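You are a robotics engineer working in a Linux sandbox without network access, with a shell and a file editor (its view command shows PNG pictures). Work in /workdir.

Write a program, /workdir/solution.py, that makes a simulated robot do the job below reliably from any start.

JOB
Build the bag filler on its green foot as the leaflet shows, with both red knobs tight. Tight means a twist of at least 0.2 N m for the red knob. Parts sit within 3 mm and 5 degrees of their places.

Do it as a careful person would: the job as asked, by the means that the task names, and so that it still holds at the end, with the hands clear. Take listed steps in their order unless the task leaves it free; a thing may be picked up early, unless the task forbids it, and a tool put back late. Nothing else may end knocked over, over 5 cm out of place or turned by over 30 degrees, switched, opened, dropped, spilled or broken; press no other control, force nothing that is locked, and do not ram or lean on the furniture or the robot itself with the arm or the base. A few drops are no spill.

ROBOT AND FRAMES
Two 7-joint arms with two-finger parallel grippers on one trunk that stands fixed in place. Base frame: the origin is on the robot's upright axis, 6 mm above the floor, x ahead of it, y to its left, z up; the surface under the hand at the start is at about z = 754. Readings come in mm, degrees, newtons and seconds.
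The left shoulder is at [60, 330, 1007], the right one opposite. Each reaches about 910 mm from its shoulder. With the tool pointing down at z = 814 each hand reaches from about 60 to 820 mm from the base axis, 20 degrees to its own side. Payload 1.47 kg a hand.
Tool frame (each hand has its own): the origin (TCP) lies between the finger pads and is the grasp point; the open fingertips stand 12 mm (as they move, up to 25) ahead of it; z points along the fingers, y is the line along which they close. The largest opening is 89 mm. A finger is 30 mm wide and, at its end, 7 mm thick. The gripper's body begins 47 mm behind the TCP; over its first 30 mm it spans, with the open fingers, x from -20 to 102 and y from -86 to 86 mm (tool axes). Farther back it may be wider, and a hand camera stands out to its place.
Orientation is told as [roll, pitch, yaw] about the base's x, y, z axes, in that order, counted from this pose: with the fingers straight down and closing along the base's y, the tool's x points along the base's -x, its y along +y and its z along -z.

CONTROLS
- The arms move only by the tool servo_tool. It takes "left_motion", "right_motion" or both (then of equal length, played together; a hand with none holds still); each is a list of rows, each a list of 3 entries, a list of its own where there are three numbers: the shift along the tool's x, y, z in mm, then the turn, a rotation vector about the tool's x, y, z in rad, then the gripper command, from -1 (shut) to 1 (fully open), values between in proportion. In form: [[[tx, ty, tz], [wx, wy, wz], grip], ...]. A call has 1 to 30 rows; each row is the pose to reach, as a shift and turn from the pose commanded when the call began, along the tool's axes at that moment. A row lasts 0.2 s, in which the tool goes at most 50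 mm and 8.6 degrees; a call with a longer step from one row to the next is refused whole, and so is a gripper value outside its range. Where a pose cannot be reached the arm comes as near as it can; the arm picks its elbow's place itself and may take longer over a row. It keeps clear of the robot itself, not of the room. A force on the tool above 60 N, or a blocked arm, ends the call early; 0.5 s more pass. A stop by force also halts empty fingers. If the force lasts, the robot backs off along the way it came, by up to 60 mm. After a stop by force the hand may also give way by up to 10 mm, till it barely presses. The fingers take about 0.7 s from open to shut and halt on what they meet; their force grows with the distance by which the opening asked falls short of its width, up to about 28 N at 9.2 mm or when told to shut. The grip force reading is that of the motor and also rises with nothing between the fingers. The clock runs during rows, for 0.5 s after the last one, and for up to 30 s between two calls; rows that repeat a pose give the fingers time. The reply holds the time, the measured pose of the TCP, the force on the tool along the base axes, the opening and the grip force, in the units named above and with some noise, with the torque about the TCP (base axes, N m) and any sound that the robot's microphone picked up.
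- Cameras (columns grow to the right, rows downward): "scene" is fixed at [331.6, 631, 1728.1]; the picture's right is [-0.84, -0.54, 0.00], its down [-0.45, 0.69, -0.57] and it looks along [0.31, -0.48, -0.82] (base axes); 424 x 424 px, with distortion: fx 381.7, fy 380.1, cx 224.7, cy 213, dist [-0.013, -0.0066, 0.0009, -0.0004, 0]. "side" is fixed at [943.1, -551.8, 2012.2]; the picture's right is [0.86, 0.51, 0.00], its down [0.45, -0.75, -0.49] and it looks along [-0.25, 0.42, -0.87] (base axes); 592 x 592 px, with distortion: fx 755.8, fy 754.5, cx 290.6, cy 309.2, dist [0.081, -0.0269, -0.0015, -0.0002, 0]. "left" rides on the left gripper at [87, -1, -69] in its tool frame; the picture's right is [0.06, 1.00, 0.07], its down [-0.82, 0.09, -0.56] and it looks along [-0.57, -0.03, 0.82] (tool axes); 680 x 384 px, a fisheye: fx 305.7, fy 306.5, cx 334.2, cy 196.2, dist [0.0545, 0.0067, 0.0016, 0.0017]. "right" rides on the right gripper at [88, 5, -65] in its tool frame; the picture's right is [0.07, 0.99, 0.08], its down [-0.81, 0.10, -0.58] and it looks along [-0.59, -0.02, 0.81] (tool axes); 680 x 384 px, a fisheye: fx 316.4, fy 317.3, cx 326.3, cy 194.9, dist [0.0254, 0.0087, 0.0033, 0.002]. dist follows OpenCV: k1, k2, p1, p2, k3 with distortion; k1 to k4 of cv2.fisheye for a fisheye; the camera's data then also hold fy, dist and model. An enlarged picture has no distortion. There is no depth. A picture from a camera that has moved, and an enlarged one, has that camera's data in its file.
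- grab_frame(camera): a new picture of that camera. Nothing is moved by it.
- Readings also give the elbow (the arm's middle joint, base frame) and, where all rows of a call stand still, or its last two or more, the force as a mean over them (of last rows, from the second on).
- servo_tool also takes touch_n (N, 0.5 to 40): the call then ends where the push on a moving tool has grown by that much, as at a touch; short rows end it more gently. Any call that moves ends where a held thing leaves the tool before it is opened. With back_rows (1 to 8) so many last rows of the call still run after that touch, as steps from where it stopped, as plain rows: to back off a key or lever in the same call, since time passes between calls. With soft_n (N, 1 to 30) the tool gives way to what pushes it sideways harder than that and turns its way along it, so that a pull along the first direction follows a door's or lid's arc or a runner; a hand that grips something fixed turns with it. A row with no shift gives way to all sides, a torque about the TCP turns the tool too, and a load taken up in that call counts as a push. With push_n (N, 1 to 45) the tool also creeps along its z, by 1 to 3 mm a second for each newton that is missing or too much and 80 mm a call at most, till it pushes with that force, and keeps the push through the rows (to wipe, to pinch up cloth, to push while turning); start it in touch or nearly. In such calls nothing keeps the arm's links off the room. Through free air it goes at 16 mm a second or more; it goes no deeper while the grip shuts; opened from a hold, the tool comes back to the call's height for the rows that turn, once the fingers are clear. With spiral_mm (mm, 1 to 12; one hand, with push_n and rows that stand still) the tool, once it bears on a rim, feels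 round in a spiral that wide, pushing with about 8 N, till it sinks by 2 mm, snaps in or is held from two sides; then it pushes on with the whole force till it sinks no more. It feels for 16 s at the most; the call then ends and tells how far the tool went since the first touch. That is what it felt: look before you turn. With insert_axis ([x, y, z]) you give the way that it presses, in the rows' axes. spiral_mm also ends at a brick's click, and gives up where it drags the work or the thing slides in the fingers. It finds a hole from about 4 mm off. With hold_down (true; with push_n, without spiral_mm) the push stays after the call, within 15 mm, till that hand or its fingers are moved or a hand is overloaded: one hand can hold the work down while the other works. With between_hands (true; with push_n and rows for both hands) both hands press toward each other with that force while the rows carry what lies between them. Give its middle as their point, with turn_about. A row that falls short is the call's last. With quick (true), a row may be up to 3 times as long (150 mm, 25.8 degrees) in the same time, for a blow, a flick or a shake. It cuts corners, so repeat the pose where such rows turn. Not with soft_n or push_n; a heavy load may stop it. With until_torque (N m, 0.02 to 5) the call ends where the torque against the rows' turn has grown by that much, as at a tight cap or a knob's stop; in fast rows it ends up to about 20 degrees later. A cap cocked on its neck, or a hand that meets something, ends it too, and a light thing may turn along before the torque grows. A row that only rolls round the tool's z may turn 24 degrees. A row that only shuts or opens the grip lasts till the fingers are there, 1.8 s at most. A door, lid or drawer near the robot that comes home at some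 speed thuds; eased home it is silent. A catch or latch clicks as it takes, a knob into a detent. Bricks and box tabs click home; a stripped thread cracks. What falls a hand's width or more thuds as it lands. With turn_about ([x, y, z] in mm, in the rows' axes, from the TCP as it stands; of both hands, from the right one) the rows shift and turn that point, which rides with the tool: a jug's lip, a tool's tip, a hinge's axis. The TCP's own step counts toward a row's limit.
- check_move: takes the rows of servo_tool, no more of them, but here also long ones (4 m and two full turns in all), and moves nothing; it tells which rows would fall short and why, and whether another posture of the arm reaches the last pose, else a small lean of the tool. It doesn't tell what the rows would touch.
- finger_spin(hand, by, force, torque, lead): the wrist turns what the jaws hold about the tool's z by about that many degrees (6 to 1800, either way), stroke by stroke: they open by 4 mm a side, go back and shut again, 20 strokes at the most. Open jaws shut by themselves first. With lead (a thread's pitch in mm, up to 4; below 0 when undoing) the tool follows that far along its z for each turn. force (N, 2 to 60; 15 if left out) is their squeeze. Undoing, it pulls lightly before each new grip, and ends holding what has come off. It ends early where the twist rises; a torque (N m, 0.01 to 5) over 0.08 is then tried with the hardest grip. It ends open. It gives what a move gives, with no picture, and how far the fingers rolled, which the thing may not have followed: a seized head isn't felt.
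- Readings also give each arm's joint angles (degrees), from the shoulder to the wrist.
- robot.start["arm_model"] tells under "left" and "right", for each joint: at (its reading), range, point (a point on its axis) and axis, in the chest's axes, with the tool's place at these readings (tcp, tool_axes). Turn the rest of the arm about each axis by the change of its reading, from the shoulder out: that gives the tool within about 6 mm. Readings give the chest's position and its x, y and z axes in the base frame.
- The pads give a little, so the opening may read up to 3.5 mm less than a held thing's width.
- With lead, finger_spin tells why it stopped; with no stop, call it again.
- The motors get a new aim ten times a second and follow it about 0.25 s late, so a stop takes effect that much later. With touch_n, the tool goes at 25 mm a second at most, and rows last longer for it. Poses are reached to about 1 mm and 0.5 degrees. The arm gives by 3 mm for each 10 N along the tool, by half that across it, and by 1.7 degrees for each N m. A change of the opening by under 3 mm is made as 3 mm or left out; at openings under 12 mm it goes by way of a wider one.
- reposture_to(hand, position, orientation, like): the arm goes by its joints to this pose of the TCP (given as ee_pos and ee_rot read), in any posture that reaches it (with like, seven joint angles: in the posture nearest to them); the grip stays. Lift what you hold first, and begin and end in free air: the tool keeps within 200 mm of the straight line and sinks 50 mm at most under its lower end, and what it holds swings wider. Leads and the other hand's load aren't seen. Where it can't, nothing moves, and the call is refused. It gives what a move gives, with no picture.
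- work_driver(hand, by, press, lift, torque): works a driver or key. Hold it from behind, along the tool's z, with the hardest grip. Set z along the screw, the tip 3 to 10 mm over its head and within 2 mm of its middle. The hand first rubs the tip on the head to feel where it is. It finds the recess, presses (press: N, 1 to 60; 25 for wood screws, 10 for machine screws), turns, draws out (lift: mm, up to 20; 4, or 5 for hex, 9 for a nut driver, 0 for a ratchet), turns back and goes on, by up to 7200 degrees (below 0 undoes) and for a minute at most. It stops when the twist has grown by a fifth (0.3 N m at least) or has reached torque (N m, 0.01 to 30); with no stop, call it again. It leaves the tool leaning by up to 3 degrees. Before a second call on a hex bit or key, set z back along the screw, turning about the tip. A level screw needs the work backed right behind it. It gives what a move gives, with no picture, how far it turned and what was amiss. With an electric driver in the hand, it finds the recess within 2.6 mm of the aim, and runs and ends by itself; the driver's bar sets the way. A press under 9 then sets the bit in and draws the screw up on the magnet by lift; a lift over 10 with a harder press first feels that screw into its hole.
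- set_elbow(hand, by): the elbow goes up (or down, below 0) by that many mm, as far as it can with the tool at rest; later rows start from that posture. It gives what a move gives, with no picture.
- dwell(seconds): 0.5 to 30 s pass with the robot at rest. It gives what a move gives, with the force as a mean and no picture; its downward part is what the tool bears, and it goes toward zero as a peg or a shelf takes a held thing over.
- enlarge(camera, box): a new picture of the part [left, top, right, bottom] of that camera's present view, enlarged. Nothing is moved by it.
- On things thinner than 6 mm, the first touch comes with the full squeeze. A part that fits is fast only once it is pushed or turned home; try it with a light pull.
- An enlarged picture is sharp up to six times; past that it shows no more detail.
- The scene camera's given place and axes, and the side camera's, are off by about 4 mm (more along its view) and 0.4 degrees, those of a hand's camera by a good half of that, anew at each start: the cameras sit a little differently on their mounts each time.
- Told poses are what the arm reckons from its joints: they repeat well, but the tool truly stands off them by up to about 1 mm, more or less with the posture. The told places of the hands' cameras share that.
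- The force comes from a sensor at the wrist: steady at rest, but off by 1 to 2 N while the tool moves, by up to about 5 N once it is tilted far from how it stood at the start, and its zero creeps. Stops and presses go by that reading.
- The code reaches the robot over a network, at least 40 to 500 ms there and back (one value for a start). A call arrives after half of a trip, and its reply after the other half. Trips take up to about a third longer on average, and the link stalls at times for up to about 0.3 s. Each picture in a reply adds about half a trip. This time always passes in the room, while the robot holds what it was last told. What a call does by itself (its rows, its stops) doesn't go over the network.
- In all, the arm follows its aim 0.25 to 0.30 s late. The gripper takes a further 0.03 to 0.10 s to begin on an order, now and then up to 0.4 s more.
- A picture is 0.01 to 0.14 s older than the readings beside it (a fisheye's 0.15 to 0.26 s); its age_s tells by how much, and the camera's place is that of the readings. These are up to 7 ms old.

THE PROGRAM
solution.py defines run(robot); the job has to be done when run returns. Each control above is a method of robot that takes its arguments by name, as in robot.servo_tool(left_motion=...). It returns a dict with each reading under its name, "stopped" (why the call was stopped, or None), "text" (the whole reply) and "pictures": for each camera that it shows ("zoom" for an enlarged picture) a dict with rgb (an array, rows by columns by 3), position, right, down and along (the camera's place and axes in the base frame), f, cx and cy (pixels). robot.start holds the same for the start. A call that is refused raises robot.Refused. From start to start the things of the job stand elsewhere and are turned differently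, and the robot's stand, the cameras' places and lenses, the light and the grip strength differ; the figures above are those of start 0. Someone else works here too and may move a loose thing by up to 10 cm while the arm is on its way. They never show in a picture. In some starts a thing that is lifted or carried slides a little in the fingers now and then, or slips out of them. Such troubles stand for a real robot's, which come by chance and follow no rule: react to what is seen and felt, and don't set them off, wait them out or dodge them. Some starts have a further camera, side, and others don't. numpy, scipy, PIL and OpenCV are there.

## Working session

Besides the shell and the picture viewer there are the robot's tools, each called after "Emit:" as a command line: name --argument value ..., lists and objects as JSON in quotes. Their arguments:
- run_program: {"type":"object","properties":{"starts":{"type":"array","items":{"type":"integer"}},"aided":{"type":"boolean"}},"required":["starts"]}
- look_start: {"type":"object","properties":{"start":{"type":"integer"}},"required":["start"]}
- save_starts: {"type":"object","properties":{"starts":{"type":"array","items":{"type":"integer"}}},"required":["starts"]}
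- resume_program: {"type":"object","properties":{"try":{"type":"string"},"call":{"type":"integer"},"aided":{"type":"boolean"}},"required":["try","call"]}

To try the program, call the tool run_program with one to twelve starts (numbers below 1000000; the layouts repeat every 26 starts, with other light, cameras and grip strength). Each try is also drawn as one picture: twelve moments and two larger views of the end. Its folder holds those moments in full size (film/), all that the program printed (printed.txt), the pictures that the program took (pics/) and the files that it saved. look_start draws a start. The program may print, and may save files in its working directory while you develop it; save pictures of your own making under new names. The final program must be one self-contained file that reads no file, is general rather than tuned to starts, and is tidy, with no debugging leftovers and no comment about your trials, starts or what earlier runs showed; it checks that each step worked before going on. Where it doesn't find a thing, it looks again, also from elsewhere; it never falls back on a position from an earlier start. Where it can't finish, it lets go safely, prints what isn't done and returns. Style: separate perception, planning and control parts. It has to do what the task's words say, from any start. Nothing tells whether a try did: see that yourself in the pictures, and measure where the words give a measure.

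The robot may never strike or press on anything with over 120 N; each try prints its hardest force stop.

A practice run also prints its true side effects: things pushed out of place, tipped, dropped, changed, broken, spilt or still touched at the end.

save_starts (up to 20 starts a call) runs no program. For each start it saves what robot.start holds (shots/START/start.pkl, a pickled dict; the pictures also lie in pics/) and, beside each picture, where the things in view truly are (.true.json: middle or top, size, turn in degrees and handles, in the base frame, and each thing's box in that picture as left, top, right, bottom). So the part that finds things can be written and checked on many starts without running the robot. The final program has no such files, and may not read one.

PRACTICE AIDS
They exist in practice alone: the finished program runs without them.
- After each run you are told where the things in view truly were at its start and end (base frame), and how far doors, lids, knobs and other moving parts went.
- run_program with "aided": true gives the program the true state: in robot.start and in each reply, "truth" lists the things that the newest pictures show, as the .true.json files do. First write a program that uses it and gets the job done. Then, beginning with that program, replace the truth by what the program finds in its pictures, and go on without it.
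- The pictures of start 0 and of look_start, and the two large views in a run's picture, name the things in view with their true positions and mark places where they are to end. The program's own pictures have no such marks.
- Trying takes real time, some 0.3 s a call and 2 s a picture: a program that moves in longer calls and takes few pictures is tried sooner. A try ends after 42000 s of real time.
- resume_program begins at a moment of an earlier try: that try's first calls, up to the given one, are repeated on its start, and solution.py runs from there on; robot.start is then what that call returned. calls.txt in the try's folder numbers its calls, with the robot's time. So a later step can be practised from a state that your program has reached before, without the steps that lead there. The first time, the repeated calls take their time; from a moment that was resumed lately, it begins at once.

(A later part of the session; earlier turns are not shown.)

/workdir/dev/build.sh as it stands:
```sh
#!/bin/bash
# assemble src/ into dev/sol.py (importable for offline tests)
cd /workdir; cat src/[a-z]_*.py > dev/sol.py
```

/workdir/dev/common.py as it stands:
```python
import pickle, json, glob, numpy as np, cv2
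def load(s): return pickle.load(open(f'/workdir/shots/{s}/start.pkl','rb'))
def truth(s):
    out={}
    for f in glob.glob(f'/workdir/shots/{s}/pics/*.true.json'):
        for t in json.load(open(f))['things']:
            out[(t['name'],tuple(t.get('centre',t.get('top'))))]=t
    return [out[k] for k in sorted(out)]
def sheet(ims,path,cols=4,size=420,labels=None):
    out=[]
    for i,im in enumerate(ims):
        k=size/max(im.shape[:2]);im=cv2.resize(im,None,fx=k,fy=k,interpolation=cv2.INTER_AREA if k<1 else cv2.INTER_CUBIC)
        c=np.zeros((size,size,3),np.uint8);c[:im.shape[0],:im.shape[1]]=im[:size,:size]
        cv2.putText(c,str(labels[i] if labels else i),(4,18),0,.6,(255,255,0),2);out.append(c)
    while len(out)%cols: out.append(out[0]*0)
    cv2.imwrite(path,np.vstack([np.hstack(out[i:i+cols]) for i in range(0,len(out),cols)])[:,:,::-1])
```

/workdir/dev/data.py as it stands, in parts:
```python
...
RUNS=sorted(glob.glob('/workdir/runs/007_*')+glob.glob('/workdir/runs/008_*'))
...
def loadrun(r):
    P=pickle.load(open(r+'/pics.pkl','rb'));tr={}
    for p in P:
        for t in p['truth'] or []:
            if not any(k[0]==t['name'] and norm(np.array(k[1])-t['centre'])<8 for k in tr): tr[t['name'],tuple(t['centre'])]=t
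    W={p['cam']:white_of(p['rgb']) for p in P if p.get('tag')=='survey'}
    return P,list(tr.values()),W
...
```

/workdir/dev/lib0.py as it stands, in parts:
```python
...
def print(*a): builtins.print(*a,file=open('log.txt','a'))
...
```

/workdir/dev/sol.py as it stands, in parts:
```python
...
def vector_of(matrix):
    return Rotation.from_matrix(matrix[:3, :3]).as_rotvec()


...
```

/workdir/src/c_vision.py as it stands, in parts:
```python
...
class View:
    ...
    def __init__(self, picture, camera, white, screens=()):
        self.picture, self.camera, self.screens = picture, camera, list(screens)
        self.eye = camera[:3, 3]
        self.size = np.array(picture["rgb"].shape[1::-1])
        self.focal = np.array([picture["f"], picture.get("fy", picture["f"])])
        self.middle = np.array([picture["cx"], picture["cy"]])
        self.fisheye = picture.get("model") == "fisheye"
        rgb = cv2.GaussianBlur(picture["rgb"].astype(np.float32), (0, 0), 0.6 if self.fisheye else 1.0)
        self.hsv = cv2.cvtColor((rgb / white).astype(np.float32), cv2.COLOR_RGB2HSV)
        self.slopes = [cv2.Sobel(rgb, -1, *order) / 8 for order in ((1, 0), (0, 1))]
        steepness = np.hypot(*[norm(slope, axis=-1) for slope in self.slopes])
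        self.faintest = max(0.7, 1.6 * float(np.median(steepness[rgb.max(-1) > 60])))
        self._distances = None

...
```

```bash
cd /workdir && cat dev/lib0.py dev/e4.py dev/t1.py dev/bundle.py dev/fing0.py
```

```text
import numpy as np, json, pickle, cv2
from scipy.spatial.transform import Rotation as Rot
import builtins
def print(*a): builtins.print(*a,file=open('log.txt','a'))
R0=np.diag([-1.,1,-1])
def pose(p=(0,0,0),R=np.eye(3)):
    T=np.eye(4);T[:3,:3]=R;T[:3,3]=p;return T
def rz(d): return Rot.from_euler('z',d,degrees=True).as_matrix()
def ry(d): return Rot.from_euler('y',d,degrees=True).as_matrix()
def rx(d): return Rot.from_euler('x',d,degrees=True).as_matrix()
def down(p,yaw=0,pitch=0): return pose(p,rz(yaw)@ry(pitch)@R0)
inv=np.linalg.inv
def project(p,X):
    X=np.atleast_2d(X)-p['position'];c=np.stack([X@p['right'],X@p['down'],X@p['along']],-1)
    x,y=c[:,0]/c[:,2],c[:,1]/c[:,2]
    if p.get('model')=='fisheye':
        r=np.hypot(c[:,0],c[:,1]);t=np.arctan2(r,c[:,2]);k=p['dist'];s=t*(1+k[0]*t**2+k[1]*t**4+k[2]*t**6+k[3]*t**8)/np.maximum(r,1e-9);x,y=c[:,0]*s,c[:,1]*s
    elif p.get('model')=='radial':
        k=p['dist'];r2=x*x+y*y;s=1+k[0]*r2+k[1]*r2*r2
        x,y=x*s+2*k[2]*x*y+k[3]*(r2+2*x*x),y*s+k[2]*(r2+2*y*y)+2*k[3]*x*y
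    return np.stack([p['f']*x+p['cx'],p.get('fy',p['f'])*y+p['cy']],-1)
class Bot:
    def __init__(s,robot):
        s.r=robot;s.last=robot.start
        if 'left_ee_pos' not in s.last: s.last=robot.dwell(seconds=0.5)
        s.g={h:(1 if s.last[h+'_gripper_force']<5 else -1) for h in('left','right')};s.pics=[];s.cam={}
    def T(s,h): return pose(s.last[h+'_ee_pos'],Rot.from_euler('xyz',s.last[h+'_ee_rot'],degrees=True).as_matrix()@R0)
    def show(s,h,tag=''):
        r=s.last;std=('text','truth','pictures','chest position','chest axes','t','stopped')
        ex={k:v for k,v in r.items() if k not in std and not k.startswith(('left_','right_')) and 'allow a turn' not in k and not k.startswith('stopped')}
        print(tag,r['t'],r[h+'_ee_pos'],r[h+'_ee_rot'],'F',r[h+'_contact_force'],r[h+'_wrist_torque'],'w',r[h+'_gripper_width'],r[h+'_gripper_force'],(r['stopped'] or '')[:90],ex or '')
    def move(s,h,*Ts,step=40,rot=8,tag=None,**kw):
        for T in Ts:
          while True:
            D=inv(s.T(h))@T;w=Rot.from_matrix(D[:3,:3]).as_rotvec()
            n=max(1,int(np.ceil(max(np.linalg.norm(D[:3,3])/step,np.degrees(np.linalg.norm(w))/rot))))
            rows=[[list(D[:3,3]*i/n),list(w*i/n),s.g[h]] for i in range(1,min(n,30)+1)]
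            s.last=s.r.servo_tool(**{h+'_motion':rows},**kw)
            if n<=30 or s.last['stopped']:break
          if tag is not None or s.last['stopped']: s.show(h,tag)
        return s.last
    def still(s,h,n=2,tag=None,**kw):
        s.last=s.r.servo_tool(**{h+'_motion':[[[0,0,0],[0,0,0],s.g[h]]]*n},**kw)
        if tag is not None: s.show(h,tag)
    def grip(s,h,w,tag=None):
        s.g[h]=float(np.clip(2*w/89-1,-1,1));s.still(h,3,tag)
    def frame(s,c):
        r=s.r.grab_frame(camera=c);p=dict(r['pictures'][c]);p['cam']=c;p['truth']=r.get('truth')
        if c in('left','right'):p['tool']=s.T(c)
        s.pics.append(p);return p
    def zoom(s,c,X,rad):
        if c not in s.cam: s.cam[c]=s.frame(c)
        p=s.cam[c];X=np.array(X,float)
        if 'tool' in p: X=(p['tool']@inv(s.T(c))@np.r_[X,1])[:3]
        u,v=project(p,X)[0];k=rad*p['f']/np.linalg.norm(X-p['position']);H,W=p['rgb'].shape[:2]
        box=[int(max(0,u-k)),int(max(0,v-k)),int(min(W,u+k)),int(min(H,v+k))]
        try: r=s.r.enlarge(camera=c,box=box)
        except s.r.Refused as e: print('refused',box,e);return
        q=dict(r['pictures']['zoom']);q['cam']=c;q['box']=box;q['truth']=r.get('truth')
        if c in('left','right'):q['tool']=s.T(c)
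        q['tools']={h:s.T(h) for h in('left','right')}
        s.pics.append(q);return q
    def truth(s,name,cams=('scene','side')):
        out={}
        for c in cams:
            for t in s.r.grab_frame(camera=c)['truth']:
                if name in t['name']: out[tuple(t['centre'])]=t
        return list(out.values())
    def save(s): pickle.dump(s.pics,open('pics.pkl','wb'))
def find(r,name): return [t for t in r['truth'] if name in t['name']]
SH={'left':np.array([60,330,1007.]),'right':np.array([60,-330,1007.])}
def swing(z):
    a=np.cross([0,0,-1.],z);n=np.linalg.norm(a)
    return a/max(n,1e-9)*np.arctan2(n,-z[2])
def bearing(h,p,z):
    w=p-247*z-SH[h];return np.degrees(np.arctan2(w[1],w[0]))
def build(h,p,sw,roll):
    S=Rot.from_rotvec(sw).as_matrix();return pose(p,S@rz(roll+bearing(h,p,-S[:,2]))@R0)
def split(h,T):
    sw=swing(T[:3,2]);M=Rot.from_rotvec(sw).as_matrix().T@T[:3,:3]@R0
    return T[:3,3],sw,(np.degrees(np.arctan2(M[1,0],M[0,0]))-bearing(h,T[:3,3],T[:3,2]))%360
def slack(h,T):
    v=T[:3,3]-247*T[:3,2]-SH[h];a=v@T[:3,2];return 649-np.hypot(a,np.linalg.norm(v-a*T[:3,2])-76)
def go(b,h,T):
    p0,s0,r0=split(h,b.T(h));j=180+b.last[h+'_joint angles'][6]*(1 if h=='left' else -1);r0=j+(r0-j+180)%360-180
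    p1,s1,r1=split(h,T);n=int(max(np.linalg.norm(p1-p0)/45,(abs(r1-r0)+np.degrees(np.linalg.norm(s1-s0))+np.linalg.norm(p1-p0)/6)/8))+1
    Ts=[build(h,p0+(p1-p0)*i/n,s0+(s1-s0)*i/n,r0+(r1-r0)*i/n) for i in range(1,n+1)]+[T,T];A=b.T(h)
    for k in range(0,len(Ts),18):
        rows=[]
        for Q in Ts[k:k+18]:
            D=inv(A)@Q;rows.append([list(D[:3,3]),list(Rot.from_matrix(D[:3,:3]).as_rotvec()),b.g[h]])
        b.last=b.r.servo_tool(**{h+'_motion':rows});A=Q
        if b.last['stopped']: break
    b.show(h,'go');print('    roll',round(r1),b.last[h+'_joint angles'],b.last[h+'_elbow'],np.round(T[:3,3]))
def run(robot):
    b=Bot(robot);print(list(robot.start['pictures']))
    for h,s in(('left',1),('right',-1)):
        T=b.T(h);T[2,3]=max(T[2,3],1085);b.move(h,T)
        go(b,h,down([560,s*200,1085],180,30))
    for h in SH:
        b.zoom(h,b.T(h)[:3,3]+10*b.T(h)[:3,2],62)['tag']='open';b.pics[-1]['w']=b.last[h+'_gripper_width'];b.grip(h,0);b.still(h,2)
        b.zoom(h,b.T(h)[:3,3]+15*b.T(h)[:3,2],35)['tag']='shut';b.pics[-1]['w']=b.last[h+'_gripper_width']
    tr={}
    for c in robot.start['pictures']:
        p=b.frame(c);p['tag']='survey'
        for t in p['truth']: tr[t['name'],tuple(t['centre'])]=t
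    y0=[t for t in tr.values() if 'foot' in t['name']][0]['centre'][1]
    for h,s in sorted((('left',1),('right',-1)),key=lambda a:-a[1]*y0):
        al=b.cam[h]['along'];go(b,h,down([600,y0+s*190,1090],180,30+10-np.degrees(np.arctan2(al[0],-al[2]))))
    for c in SH:
        p=b.frame(c);p['tag']='survey2'
        for t in p['truth']: tr[t['name'],tuple(t['centre'])]=t
    for h,s in(('left',1),('right',-1)): go(b,h,down([380,s*400,1085],180,0))
    for h,names in(('left',('square leg','knob','foot')),('right',('plate','orange','cup'))):
        b.grip(h,70)
        for nm in names:
            t=[t for t in tr.values() if nm in t['name']][0];P=np.array(t['centre'])
            for roll in(140,220):
                for tilt in(0,15,30,45):
                    o=P-SH[h];o[2]=0;o/=np.linalg.norm(o);z=o*np.sin(np.radians(tilt))-np.array([0,0,np.cos(np.radians(tilt))])
                    T=build(h,P-z*(975-P[2])/-z[2],swing(z),roll)
                    if slack(h,T)>15:break
                go(b,h,T);q=b.zoom(h,P,max(t['size'])*.6+25)
                if q: q['tag']=nm;q['at']=P;q['w']=70
        go(b,h,down([380,(1 if h=='left' else -1)*400,1085],180,0))
    b.save()
from data import *
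from multiprocessing import Pool
def job(r):
    P,tr,W=loadrun(r);V=[mkview(p,W) for p in P if p.get('tag') in('survey','survey2') and 'tool' in p]
    table=[t for t in tr if 'foot' in t['name']][0]['foot_top_z'][0];out=r[-7:]+'\n';res={}
    for nm,(sh,cz) in NAMES.items():
        t0=time.time();T=[t for t in tr if t['name']==nm]
        F=search(sh,sh.rests[:2 if sh in(CUP,HOPPER) else 1],V,table,(400,-560,960,560));dt=time.time()-t0
        keep=[]
        for s,w in F:
            if not any(norm(carry(w,sh.centre)-carry(o,sh.centre))<15 for _,o in keep): keep.append((s,w))
        out+=f'  {sh.name} {dt:.0f}s:'
        for s,w in keep[:len(T)+1]:
            d=min([norm(carry(w,[0,0,cz])-t['centre']) for t in T] or [-1]);out+=f' {s:.2f}/{d:.0f}'
        res[nm]=keep
    pickle.dump(res,open(r+'/found.pkl','wb'))
    return out.replace('\n',' ')
if __name__=='__main__':
    for o in Pool(2).imap(job,RUNS[::int(sys.argv[1])]): print(o,flush=True)
from data import *
from multiprocessing import Pool
def six(v): return pose(v[:3],rotation_of(v[3:6]))
def job(r):
    P,tr,W=loadrun(r);table=[t for t in tr if 'foot' in t['name']][0]['foot_top_z'][0];M={};out=r[-7:];poses={}
    for h in('left','right'):
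        objs=[]
        for tag in('square leg','foot','plate','orange','cup'):
            pics=[p for p in P if p.get('tag')==tag and p['cam']==h]
            if not pics: continue
            sh,cz=[v for k,v in NAMES.items() if tag in k][0];at=pics[0]['at'];V=[mkview(p,W) for p in pics]
            F=search(sh,sh.rests[:2 if sh in(CUP,HOPPER) else 1],V,table,(at[0]-30,at[1]-30,at[0]+29,at[1]+29),count=2)
            if not F: out+=' MISS '+tag;continue
            objs.append([sh,F[0][1],cz,at,V+[mkview(p,W) for p in P if p.get('tag') in('survey','survey2') and p['cam']==h],tag])
        m=np.zeros(6);n=6+6*len(objs)
        for width in(1.5,1.5,1,1,.7,.7,.5,.5,.3,.3,.2,.2,.2):
            A=np.zeros((n,n));b=np.zeros(n);k=1/np.r_[[2.5]*3,[np.radians(.25)]*3]**2;A[:6,:6]+=np.diag(k);b[:6]-=k*m
            for i,(sh,T,cz,at,V,_) in enumerate(objs):
                c=carry(T,[0,0,cz]);sl=slice(6+6*i,12+6*i);A[sl,sl]+=np.diag([4,4,4,1,1,1]);b[6+6*i:9+6*i]+=4*(at-c)
                for v in V:
                    v.camera=camera_pose(v.picture)@six(m);v.eye=v.camera[:3,3];t=Trace(v,[(sh,T)])
                    if len(t.points)<5: continue
                    sg=np.clip(width*t.scale,.8,30)[:,None];o,s=v.probe(t.pixels,t.normals,int(2.5*sg.max())+1);w=s*np.exp(-.5*(o/sg)**2);tot=w.sum(1)+1e-9;tr_=tot/(tot+.1)/(4*sg[:,0]**2)
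                    J=np.zeros((len(tot),n));J[:,sl]=np.hstack([t.gradient,np.cross(t.points-c,t.gradient)]);R=v.camera[:3,:3];J[:,:6]=-np.hstack([t.gradient@R,np.cross(t.points-v.eye,t.gradient)@R])
                    A+=J.T@(J*tr_[:,None]);b+=J.T@(tr_*(w*o).sum(1)/tot)
            x=np.linalg.solve(A,b);m+=x[:6]
            for i,o in enumerate(objs): o[1]=turned_about(carry(o[1],[0,0,o[2]]),six(x[6+6*i:12+6*i]))@o[1]
        M[h]=six(m);sd=np.sqrt(np.diag(inv(A)))
        out+=f' | {m[:3]} {np.degrees(m[3:])} e{max(norm(carry(o[1],[0,0,o[2]])-o[3]) for o in objs):.1f} s'+' '.join(f'{support(o[0],o[1],o[4][:2])[0]:.2f}' for o in objs)
        for o in objs: poses[o[5]]=o[1]
    pickle.dump((M,poses),open(r+'/mount.pkl','wb'));return out
if __name__=='__main__':
    for o in Pool(2).imap(job,RUNS): print(o,flush=True)
from data import *
ims=[]
for r in RUNS[5:7]:
    P,tr,W=loadrun(r);M,_=pickle.load(open(r+'/mount.pkl','rb'))
    for p in P:
        if p.get('tag') in('open','shut') and p['cam']=='left':
            v=mkview(p,W,M);k=12;y0=0 if p['tag']=='shut' else 45
            ys,zs=np.meshgrid(np.arange(40*k)/k-20+y0,35-np.arange(60*k)/k)
            uv=v.project(carry(p['tool'],np.stack([0*ys+15,ys,zs],-1))).astype(np.float32)
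            im=cv2.remap(p['rgb'],uv,None,cv2.INTER_CUBIC);im=(255*(im/255)**.5).astype(np.uint8);g=im.copy()
            g[:,::5*k]=(0,0,255);g[::5*k]=(0,0,255);g[35*k]=(255,255,0);g[:,20*k]=(255,255,0);ims.append(cv2.addWeighted(im,.6,g,.4,0))
cv2.imwrite('z.jpg',np.hstack(ims[:3])[:,:,::-1])
```

```bash
cd /workdir/dev && cat > v0.py <<'E'
from data import *
ims=[]
for r in (RUNS[0],RUNS[2]):
    P,tr,W=loadrun(r)
    a=[p['rgb'] for p in P if p.get('tag') in('survey','survey2') and 'tool' in p]
    ims.append(np.vstack([np.hstack(a[:2]),np.hstack(a[2:4])]))
    for t in tr: print(t)
    break
cv2.imwrite('z.jpg',np.vstack(ims)[:,:,::-1])
E
python v0.py
```

```text
Traceback (most recent call last):
  File "/workdir/dev/v0.py", line 6, in <module>
    ims.append(np.vstack([np.hstack(a[:2]),np.hstack(a[2:4])]))
                                           ~~~~~~~~~^^^^^^^^
ValueError: need at least one array to concatenate
```

View /workdir/dev/z.jpg

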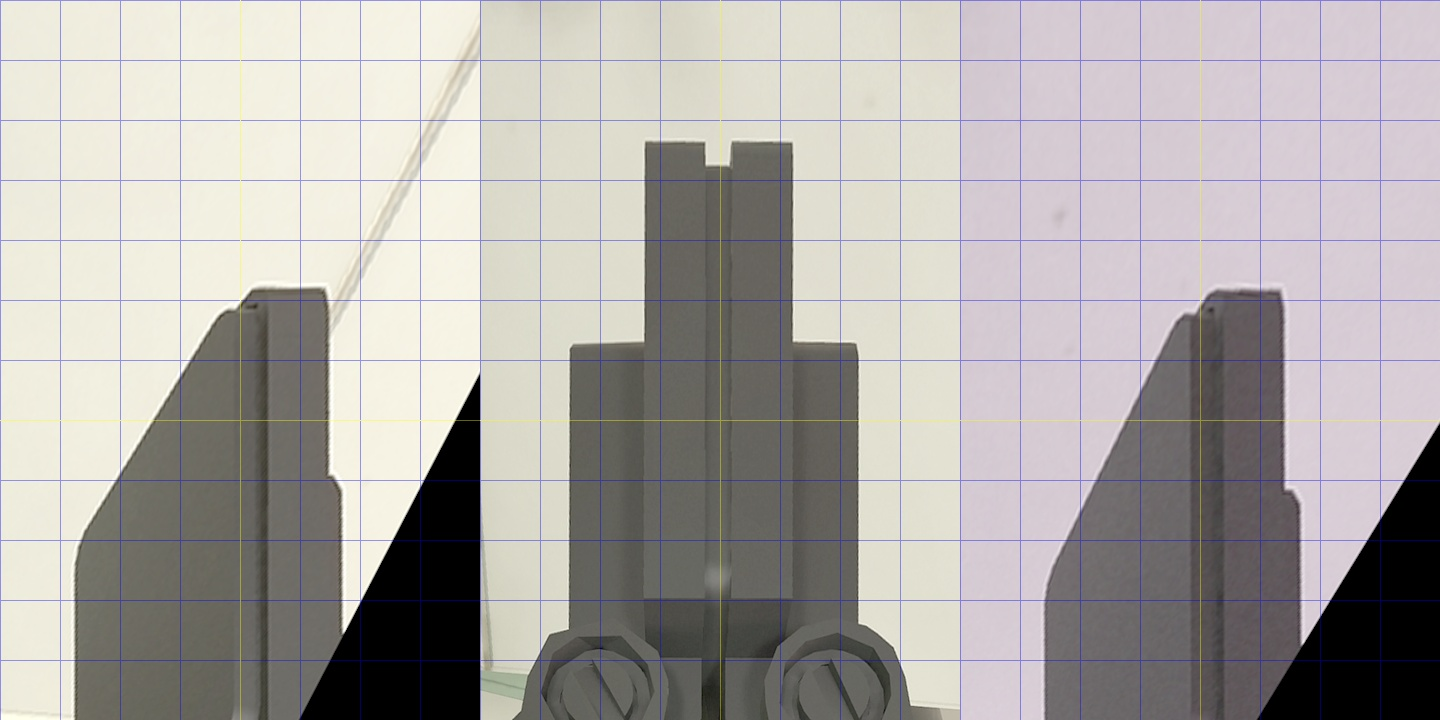

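View /workdir/dev/scene_a.jpg

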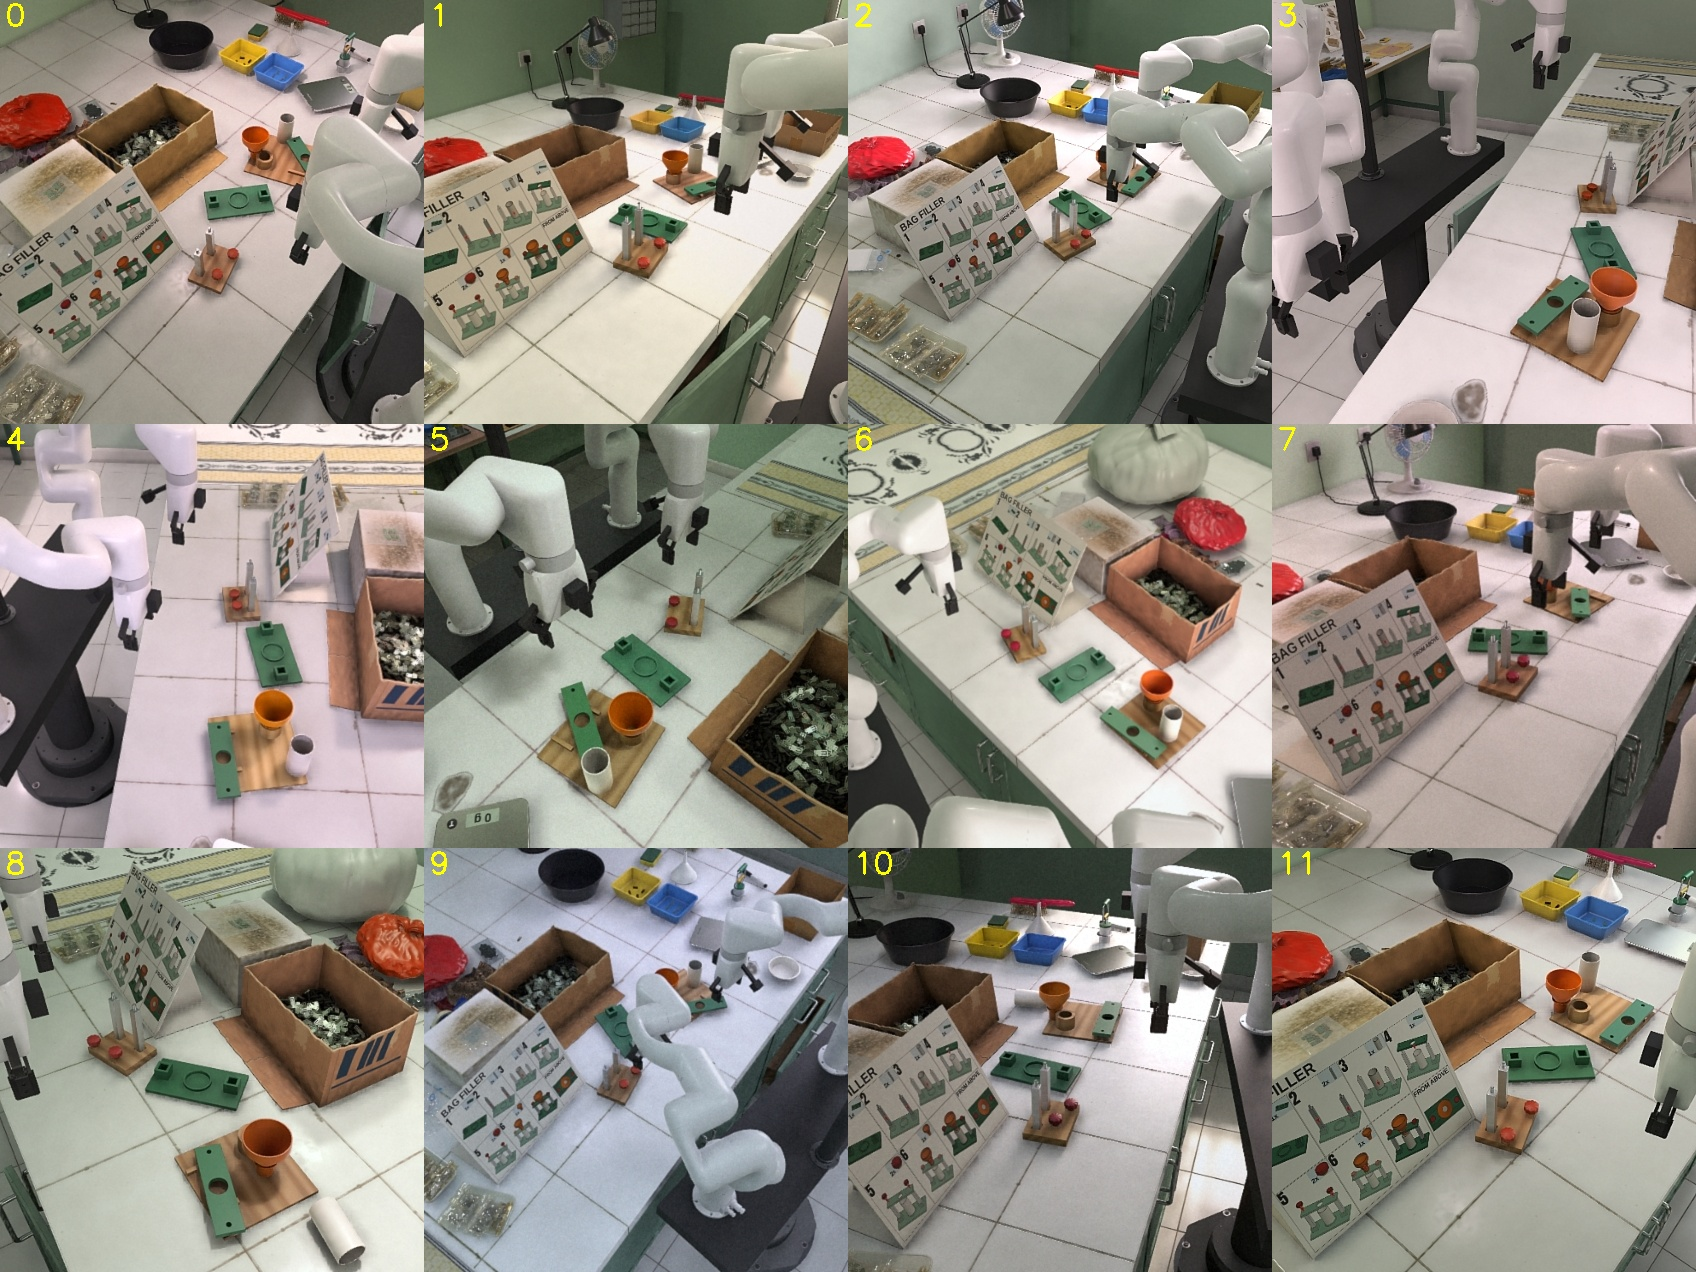

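```bash
cd /workdir/dev && sed -i 's/(RUNS\[0\],RUNS\[2\])/(RUNS[11],)/' v0.py && python v0.py
```

```text
{'name': 'green filler foot', 'centre': [683.0, 29.0, 776.0], 'size': [210.0, 110.0, 37.0], 'yaw': -15.0, 'tilt': 0, 'foot_top_z': [758.0, 795.0]}
{'name': 'square leg', 'centre': [643.0, 258.0, 835.0], 'size': [18.0, 18.0, 142.0], 'yaw': -8.0, 'tilt': 0, 'foot_top_z': [764.0, 905.0]}
{'name': 'square leg', 'centre': [634.0, 189.0, 835.0], 'size': [18.0, 18.0, 142.0], 'yaw': -103.0, 'tilt': 0, 'foot_top_z': [764.0, 905.0]}
{'name': 'white bag cup', 'centre': [740.0, -337.0, 784.0], 'size': [52.0, 52.0, 99.0], 'yaw': 86.0, 'tilt': 90, 'foot_top_z': [747.0, 821.0]}
{'name': 'green bridge plate', 'centre': [515.0, -241.0, 781.0], 'size': [190.0, 52.0, 10.0], 'yaw': -97.0, 'tilt': 0, 'foot_top_z': [776.0, 786.0]}
{'name': 'orange hopper', 'centre': [672.0, -250.0, 814.0], 'size': [90.0, 90.0, 97.0], 'yaw': 172.0, 'tilt': 0, 'foot_top_z': [766.0, 863.0]}
{'name': 'red knob', 'centre': [603.0, 245.0, 788.0], 'size': [31.0, 30.0, 21.0], 'yaw': 51.0, 'tilt': 0, 'foot_top_z': [778.0, 799.0]}
{'name': 'red knob', 'centre': [575.0, 186.0, 788.0], 'size': [31.0, 30.0, 21.0], 'yaw': 113.0, 'tilt': 0, 'foot_top_z': [778.0, 799.0]}
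{'name': 'leg block', 'centre': [614.0, 226.0, 768.0], 'size': [130.0, 100.0, 20.0], 'yaw': -98.0, 'tilt': 0, 'foot_top_z': [758.0, 778.0]}
{'name': 'hopper board', 'centre': [585.0, -250.0, 781.0], 'size': [200.0, 200.0, 46.0], 'yaw': -97.0, 'tilt': 0, 'foot_top_z': [758.0, 804.0]}
{'name': 'bag filler leaflet', 'centre': [867.0, 382.0, 891.0], 'size': [420.0, 193.0, 265.0], 'yaw': -106.0, 'tilt': 0, 'foot_top_z': [758.0, 1023.0]}
{'name': 'carton flap', 'centre': [853.0, -35.0, 760.0], 'moves': 'turns', 'axis': [0.3, 0.95, 0.0], 'pivot': [943.0, 119.0, 760.0], 'now': -0.1, 'shut_open': [0.0, 80.0]}
{'name': 'white counting dish', 'centre': [247.0, -604.0, 774.0], 'size': [120.0, 117.0, 32.0], 'yaw': -136.0, 'tilt': 0, 'foot_top_z': [758.0, 790.0]}
{'name': 'half-packed bag', 'centre': [1058.0, 272.0, 910.0], 'corners': [[1128.0, 305.0, 913.0], [1017.0, 334.0, 909.0], [993.0, 237.0, 911.0], [1104.0, 209.0, 910.0]], 'top_z': 915.0, 'own_corners': [[1104.0, 209.0, 910.0], [1128.0, 305.0, 913.0], [1017.0, 334.0, 909.0], [993.0, 237.0, 911.0]], 'lies_open': 1.0}
{'name': 'steel tab', 'centre': [1062.0, 257.0, 909.0], 'size': [26.0, 10.0, 1.0], 'yaw': -82.0, 'tilt': 0, 'foot_top_z': [909.0, 910.0]}
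{'name': 'steel tab', 'centre': [1065.0, 286.0, 909.0], 'size': [26.0, 10.0, 1.0], 'yaw': -108.0, 'tilt': 0, 'foot_top_z': [909.0, 910.0]}
{'name': 'kitchen scale', 'centre': [537.0, -671.0, 767.0], 'size': [170.0, 220.0, 18.0], 'yaw': -56.0, 'tilt': 0, 'foot_top_z': [758.0, 776.0]}
{'name': 'steel tab', 'centre': [957.0, 1.0, 770.0], 'size': [26.0, 10.0, 1.0], 'yaw': -61.0, 'tilt': 0, 'foot_top_z': [770.0, 771.0]}
{'name': 'steel tab', 'centre': [958.0, -36.0, 771.0], 'size': [26.0, 10.0, 1.0], 'yaw': -61.0, 'tilt': 0, 'foot_top_z': [770.0, 771.0]}
{'name': 'black sleeve', 'centre': [966.0, -6.0, 766.0], 'size': [21.0, 10.0, 8.0], 'yaw': 35.0, 'tilt': 0, 'foot_top_z': [762.0, 770.0]}
{'name': 'steel tab', 'centre': [970.0, -4.0, 771.0], 'size': [26.0, 10.0, 1.0], 'yaw': -48.0, 'tilt': 6, 'foot_top_z': [770.0, 772.0]}
{'name': 'steel tab', 'centre': [966.0, -26.0, 771.0], 'size': [26.0, 10.0, 1.0], 'yaw': 3.0, 'tilt': 40, 'foot_top_z': [762.0, 780.0]}
{'name': 'brown carton', 'centre': [1008.0, -83.0, 834.0], 'size': [375.0, 277.0, 151.0], 'yaw': -102.0, 'tilt': 0, 'foot_top_z': [758.0, 909.0]}
{'name': 'black sleeve', 'centre': [967.0, -41.0, 766.0], 'size': [21.0, 10.0, 8.0], 'yaw': 6.0, 'tilt': 0, 'foot_top_z': [762.0, 770.0]}
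{'name': 'black sleeve', 'centre': [986.0, -50.0, 767.0], 'size': [21.0, 10.0, 8.0], 'yaw': -68.0, 'tilt': 54, 'foot_top_z': [760.0, 773.0]}
{'name': 'steel tab', 'centre': [767.0, -681.0, 762.0], 'size': [26.0, 10.0, 1.0], 'yaw': -122.0, 'tilt': 0, 'foot_top_z': [762.0, 763.0]}
{'name': 'blue tub', 'centre': [786.0, -686.0, 785.0], 'size': [150.0, 150.0, 55.0], 'yaw': -102.0, 'tilt': 0, 'foot_top_z': [758.0, 813.0]}
{'name': 'steel tab', 'centre': [806.0, -689.0, 762.0], 'size': [26.0, 10.0, 1.0], 'yaw': -92.0, 'tilt': 0, 'foot_top_z': [762.0, 763.0]}
{'name': 'steel tab', 'centre': [760.0, -714.0, 762.0], 'size': [26.0, 10.0, 1.0], 'yaw': -71.0, 'tilt': 0, 'foot_top_z': [762.0, 763.0]}
```

View /workdir/dev/z.jpg

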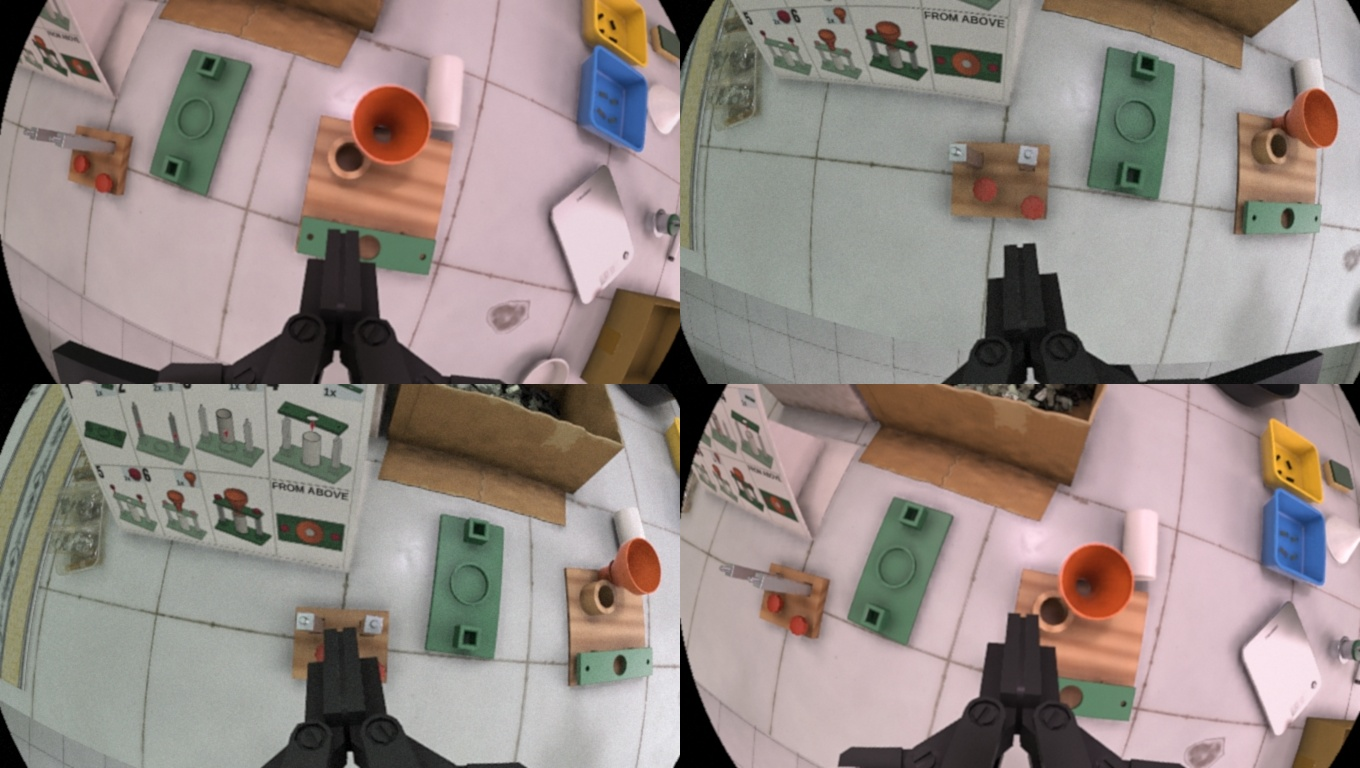

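```bash
cd /workdir/dev && cat > v0.py <<'E'
from data import *
A=[]
for r in RUNS:
    M,_=pickle.load(open(r+'/mount.pkl','rb'));P,tr,W=loadrun(r)
    print(r[-7:],*[np.r_[M[h][:3,3],np.degrees(vector_of(M[h]))] for h in M],[p['w'] for p in P if p.get('tag') in('open','shut')])
    A+=[np.r_[M[h][:3,3],np.degrees(vector_of(M[h]))] for h in M]
print(np.mean(A,0),np.std(A,0))
P,tr,W=loadrun(RUNS[7])
ims=[p['rgb'] for p in P if p.get('tag')=='open']
print([{k:v for k,v in p.items() if k not in('rgb','truth','tool','tools')} for p in P if p.get('tag')=='open'][0])
cv2.imwrite('z.jpg',(255*(np.hstack(ims)/255)**.6).astype(np.uint8)[:,:,::-1])
E
python v0.py
```

```text
start26 [-1.25 -0.91 -3.14 -0.25  0.11  0.15] [-0.45  0.99 -2.64 -0.09  0.07  0.19] [88.7, 0.0, 88.7, 0.0]
start32 [-0.18 -0.9  -0.08 -0.5   0.08 -0.3 ] [-1.42  2.3   3.06 -0.19 -0.03 -0.16] [88.8, 0.0, 88.8, 0.0]
start34 [-3.46 -1.77 -3.98 -0.23  0.39 -0.03] [-0.58  0.91  0.48 -0.13  0.23 -0.11] [88.8, 0.0, 88.8, 0.0]
start42 [-0.38 -3.29 -3.62 -0.31  0.17  0.  ] [-0.83 -0.31  1.44 -0.31  0.16  0.17] [88.8, 0.0, 88.8, 0.0]
start51 [ 0.12  0.3  -0.02 -0.09  0.25  0.04] [ 0.15 -1.7   1.54 -0.19  0.09  0.4 ] [88.8, 0.0, 88.8, 0.0]
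start53 [-1.18 -0.58 -0.38 -0.04  0.13  0.11] [-0.95 -0.66  7.5   0.16  0.18  0.01] [88.7, 0.0, 88.7, 0.0]
start55 [-0.16  0.42 -6.34 -0.16 -0.18 -0.07] [ 1.06 -0.08 -1.88 -0.16  0.11  0.21] [88.8, 0.0, 88.8, 0.0]
start56 [-0.8  -0.2   2.13 -0.41  0.17  0.28] [-0.59 -1.9   1.   -0.12  0.24  0.28] [88.9, 0.0, 88.9, 0.0]
start57 [ 0.68  0.33  1.92 -0.18 -0.16  0.28] [ 0.7  -1.6  -0.65 -0.06  0.23 -0.1 ] [88.8, 0.0, 88.8, 0.0]
start59 [-1.26 -3.68  1.52 -0.34 -0.06  0.42] [-1.35 -2.45 -6.46  0.04  0.17  0.09] [88.9, 0.0, 88.9, 0.0]
start61 [ 0.71 -0.41 -0.3  -0.16  0.34 -0.16] [ 1.15  0.18  0.61 -0.04  0.07 -0.26] [88.7, 0.0, 88.7, 0.0]
start62 [-1.37 -0.61 -1.23 -0.12  0.23  0.12] [-1.69 -2.52  0.41 -0.31  0.22 -0.06] [88.7, 0.0, 88.7, 0.0]
start63 [-1.6  -0.82 -2.   -0.21  0.12  0.06] [-0.65 -1.56  0.81  0.07  0.28 -0.07] [88.8, 0.0, 88.8, 0.0]
start67 [-1.12  0.49 -4.74  0.12  0.17 -0.19] [ 0.15  1.39 -0.32 -0.35  0.27 -0.01] [88.9, 0.0, 88.9, 0.0]
start69 [-1.03 -4.    1.81 -0.25  0.26  0.17] [-0.13 -0.34  1.85  0.13  0.21  0.15] [88.9, 0.0, 88.9, 0.0]
start74 [-0.2  -0.04 -1.34 -0.26 -0.05 -0.25] [-3.41 -4.03 -1.74 -0.44  0.3   0.16] [88.8, 0.0, 88.8, 0.0]
start76 [-1.23 -1.28  3.17 -0.21  0.2  -0.15] [-1.84  1.48 -5.46 -0.19  0.44 -0.25] [88.7, 0.0, 88.7, 0.0]
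[-0.72 -0.79 -0.5  -0.17  0.16  0.03] [1.04 1.53 2.9  0.16 0.14 0.19]
{'position': array([ 604.2,  202.1, 1185.1]), 'right': array([-0.  , -1.  , -0.02]), 'down': array([-1.  ,  0.  ,  0.03]), 'along': array([-0.03,  0.02, -1.  ]), 'f': 505.3, 'cx': 313.9, 'cy': 193.0, 'age_s': 0.164, 'cam': 'left', 'box': [193, 123, 516, 384], 'tag': 'open', 'w': 88.9}
```

View /workdir/dev/z.jpg

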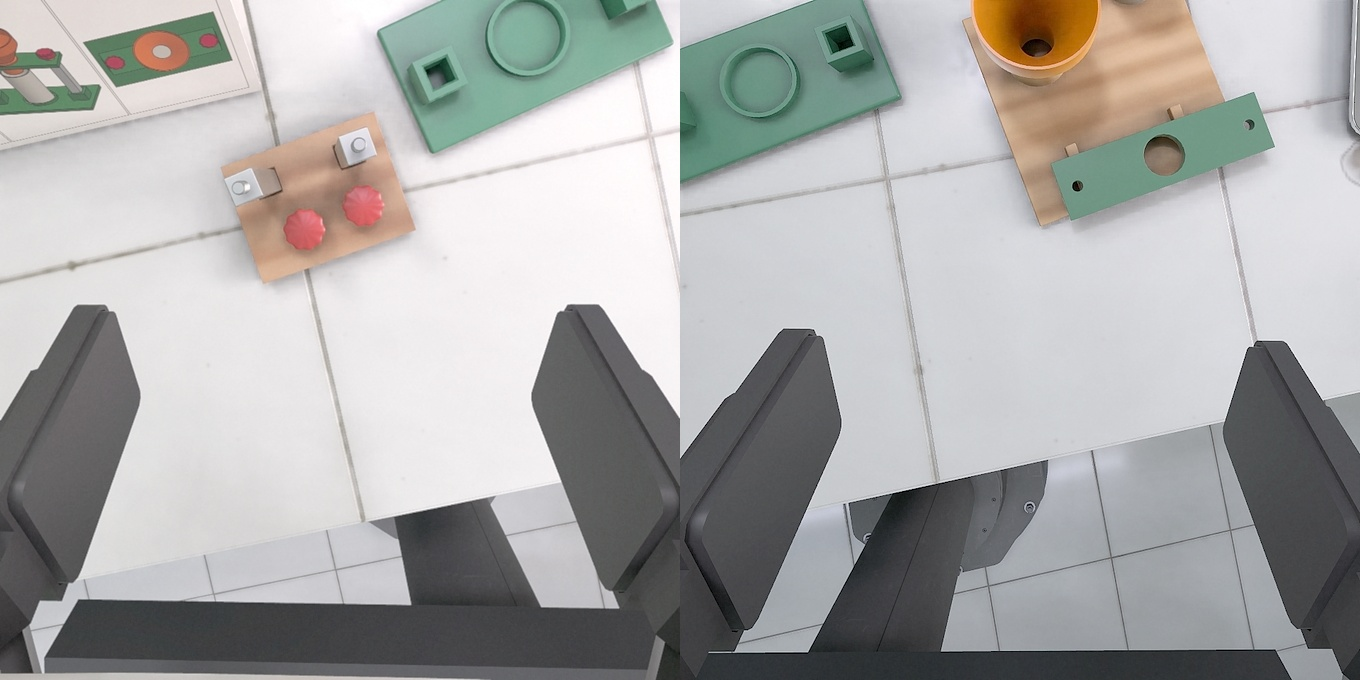

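```bash
cd /workdir && sed -i 's/self.middle = np.array(\[picture\["cx"\], picture\["cy"\]\])/self.middle = np.array([picture["cx"], picture["cy"]]) - 0.5/' src/c_vision.py && dev/build.sh && cd dev && time python bundle.py | cut -c1-200 && python v0.py | tail -2 | head -1
```

```text
start26 | [-0.99 -0.73 -2.77] [-0.14  0.01  0.11] e0.9 s0.72 0.90 | [-0.05  1.27 -2.44] [ 0.03 -0.07  0.16] e1.7 s0.87 0.98 0.94
start32 | [ 0.13 -0.66  0.22] [-0.38 -0.05 -0.26] e1.1 s0.73 0.88 | [-1.    2.45  3.18] [-0.12 -0.18 -0.12] e0.8 s0.96 0.99 0.96
start34 | [-3.06 -1.45 -3.66] [-0.09  0.27 -0.07] e1.0 s0.67 0.91 | [-0.35  1.22  0.65] [-0.01  0.15 -0.12] e1.4 s0.90 0.98 0.91
start42 | [-0.22 -3.1  -3.41] [-0.21  0.08 -0.03] e0.8 s0.68 0.82 | [-0.47 -0.17  1.75] [-0.21  0.04  0.15] e1.7 s0.89 0.85 0.90
start51 | [0.28 0.35 0.12] [-0.02  0.17 -0.02] e1.0 s0.71 0.86 | [ 0.36 -1.62  1.65] [-0.12 -0.01  0.34] e1.1 s0.83 1.00 0.95
start53 | [-0.9  -0.37  0.01] [0.08 0.02 0.08] e1.0 s0.72 0.89 | [-0.6  -0.43  7.66] [ 0.28  0.05 -0.02] e0.8 s0.95 0.98 0.99
start55 | [ 0.11  0.58 -5.87] [-0.04 -0.29 -0.09] e2.3 s0.67 0.90 | [ 1.41  0.18 -1.69] [-0.04 -0.    0.16] e1.0 s0.90 0.98 0.98
start56 | [-0.52  0.02  2.43] [-0.29  0.07  0.24] e2.1 s0.68 0.91 | [-0.3  -1.68  1.13] [-0.01  0.13  0.22] e0.9 s0.89 0.99 0.93
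start57 | [0.84 0.52 2.19] [-0.07 -0.24  0.26] e0.7 s0.71 0.86 | [ 1.05 -1.46 -0.42] [ 0.03  0.11 -0.11] e0.9 s0.93 0.97 0.95
start59 | [-1.04 -3.49  1.79] [-0.23 -0.15  0.39] e0.7 s0.66 0.88 | [-1.05 -2.3  -6.26] [0.13 0.06 0.07] e0.8 s0.86 0.99 0.98
start61 | [ 0.98 -0.21  0.12] [-0.03  0.22 -0.16] e1.0 s0.68 0.85 | [1.52 0.4  0.82] [ 0.08 -0.07 -0.24] e0.8 s0.88 0.99 0.91
start62 | [-1.15 -0.39 -0.91] [-0.    0.13  0.09] e1.0 s0.81 0.85 | [-1.26 -2.34  0.65] [-0.21  0.08 -0.07] e1.4 s0.90 0.99 0.97
start63 | [-1.38 -0.63 -1.73] [-0.09  0.02  0.02] e0.9 s0.74 0.92 | [-0.24 -1.22  0.92] [ 0.21  0.15 -0.11] e1.9 s0.93 0.98 0.96
start67 | [-0.93  0.61 -4.43] [ 0.22  0.07 -0.2 ] e1.1 s0.73 0.83 | [ 0.56  1.69 -0.12] [-0.23  0.14 -0.07] e1.4 s0.96 0.99 0.92
start69 | [-0.84 -3.86  2.07] [-0.15  0.17  0.15] e1.1 s0.78 0.92 | [ 0.23 -0.13  2.04] [0.24 0.08 0.12] e0.7 s0.95 0.98 0.96
start74 | [ 0.1   0.13 -1.02] [-0.14 -0.16 -0.27] e1.1 s0.73 0.92 | [-3.   -3.59 -1.62] [-0.3   0.17  0.13] e1.1 s0.95 0.97 0.86
start76 | [-0.99 -1.07  3.39] [-0.09  0.09 -0.14] e0.6 s0.83 0.83 | [-1.26  1.89 -5.27] [-0.07  0.28 -0.24] e1.7 s0.85 0.41 0.75
[-0.41 -0.58 -0.26 -0.06  0.05  0.01] [1.02 1.53 2.87 0.16 0.13 0.17]
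real	0m39.171s
user	1m11.517s
sys	0m2.216s
```

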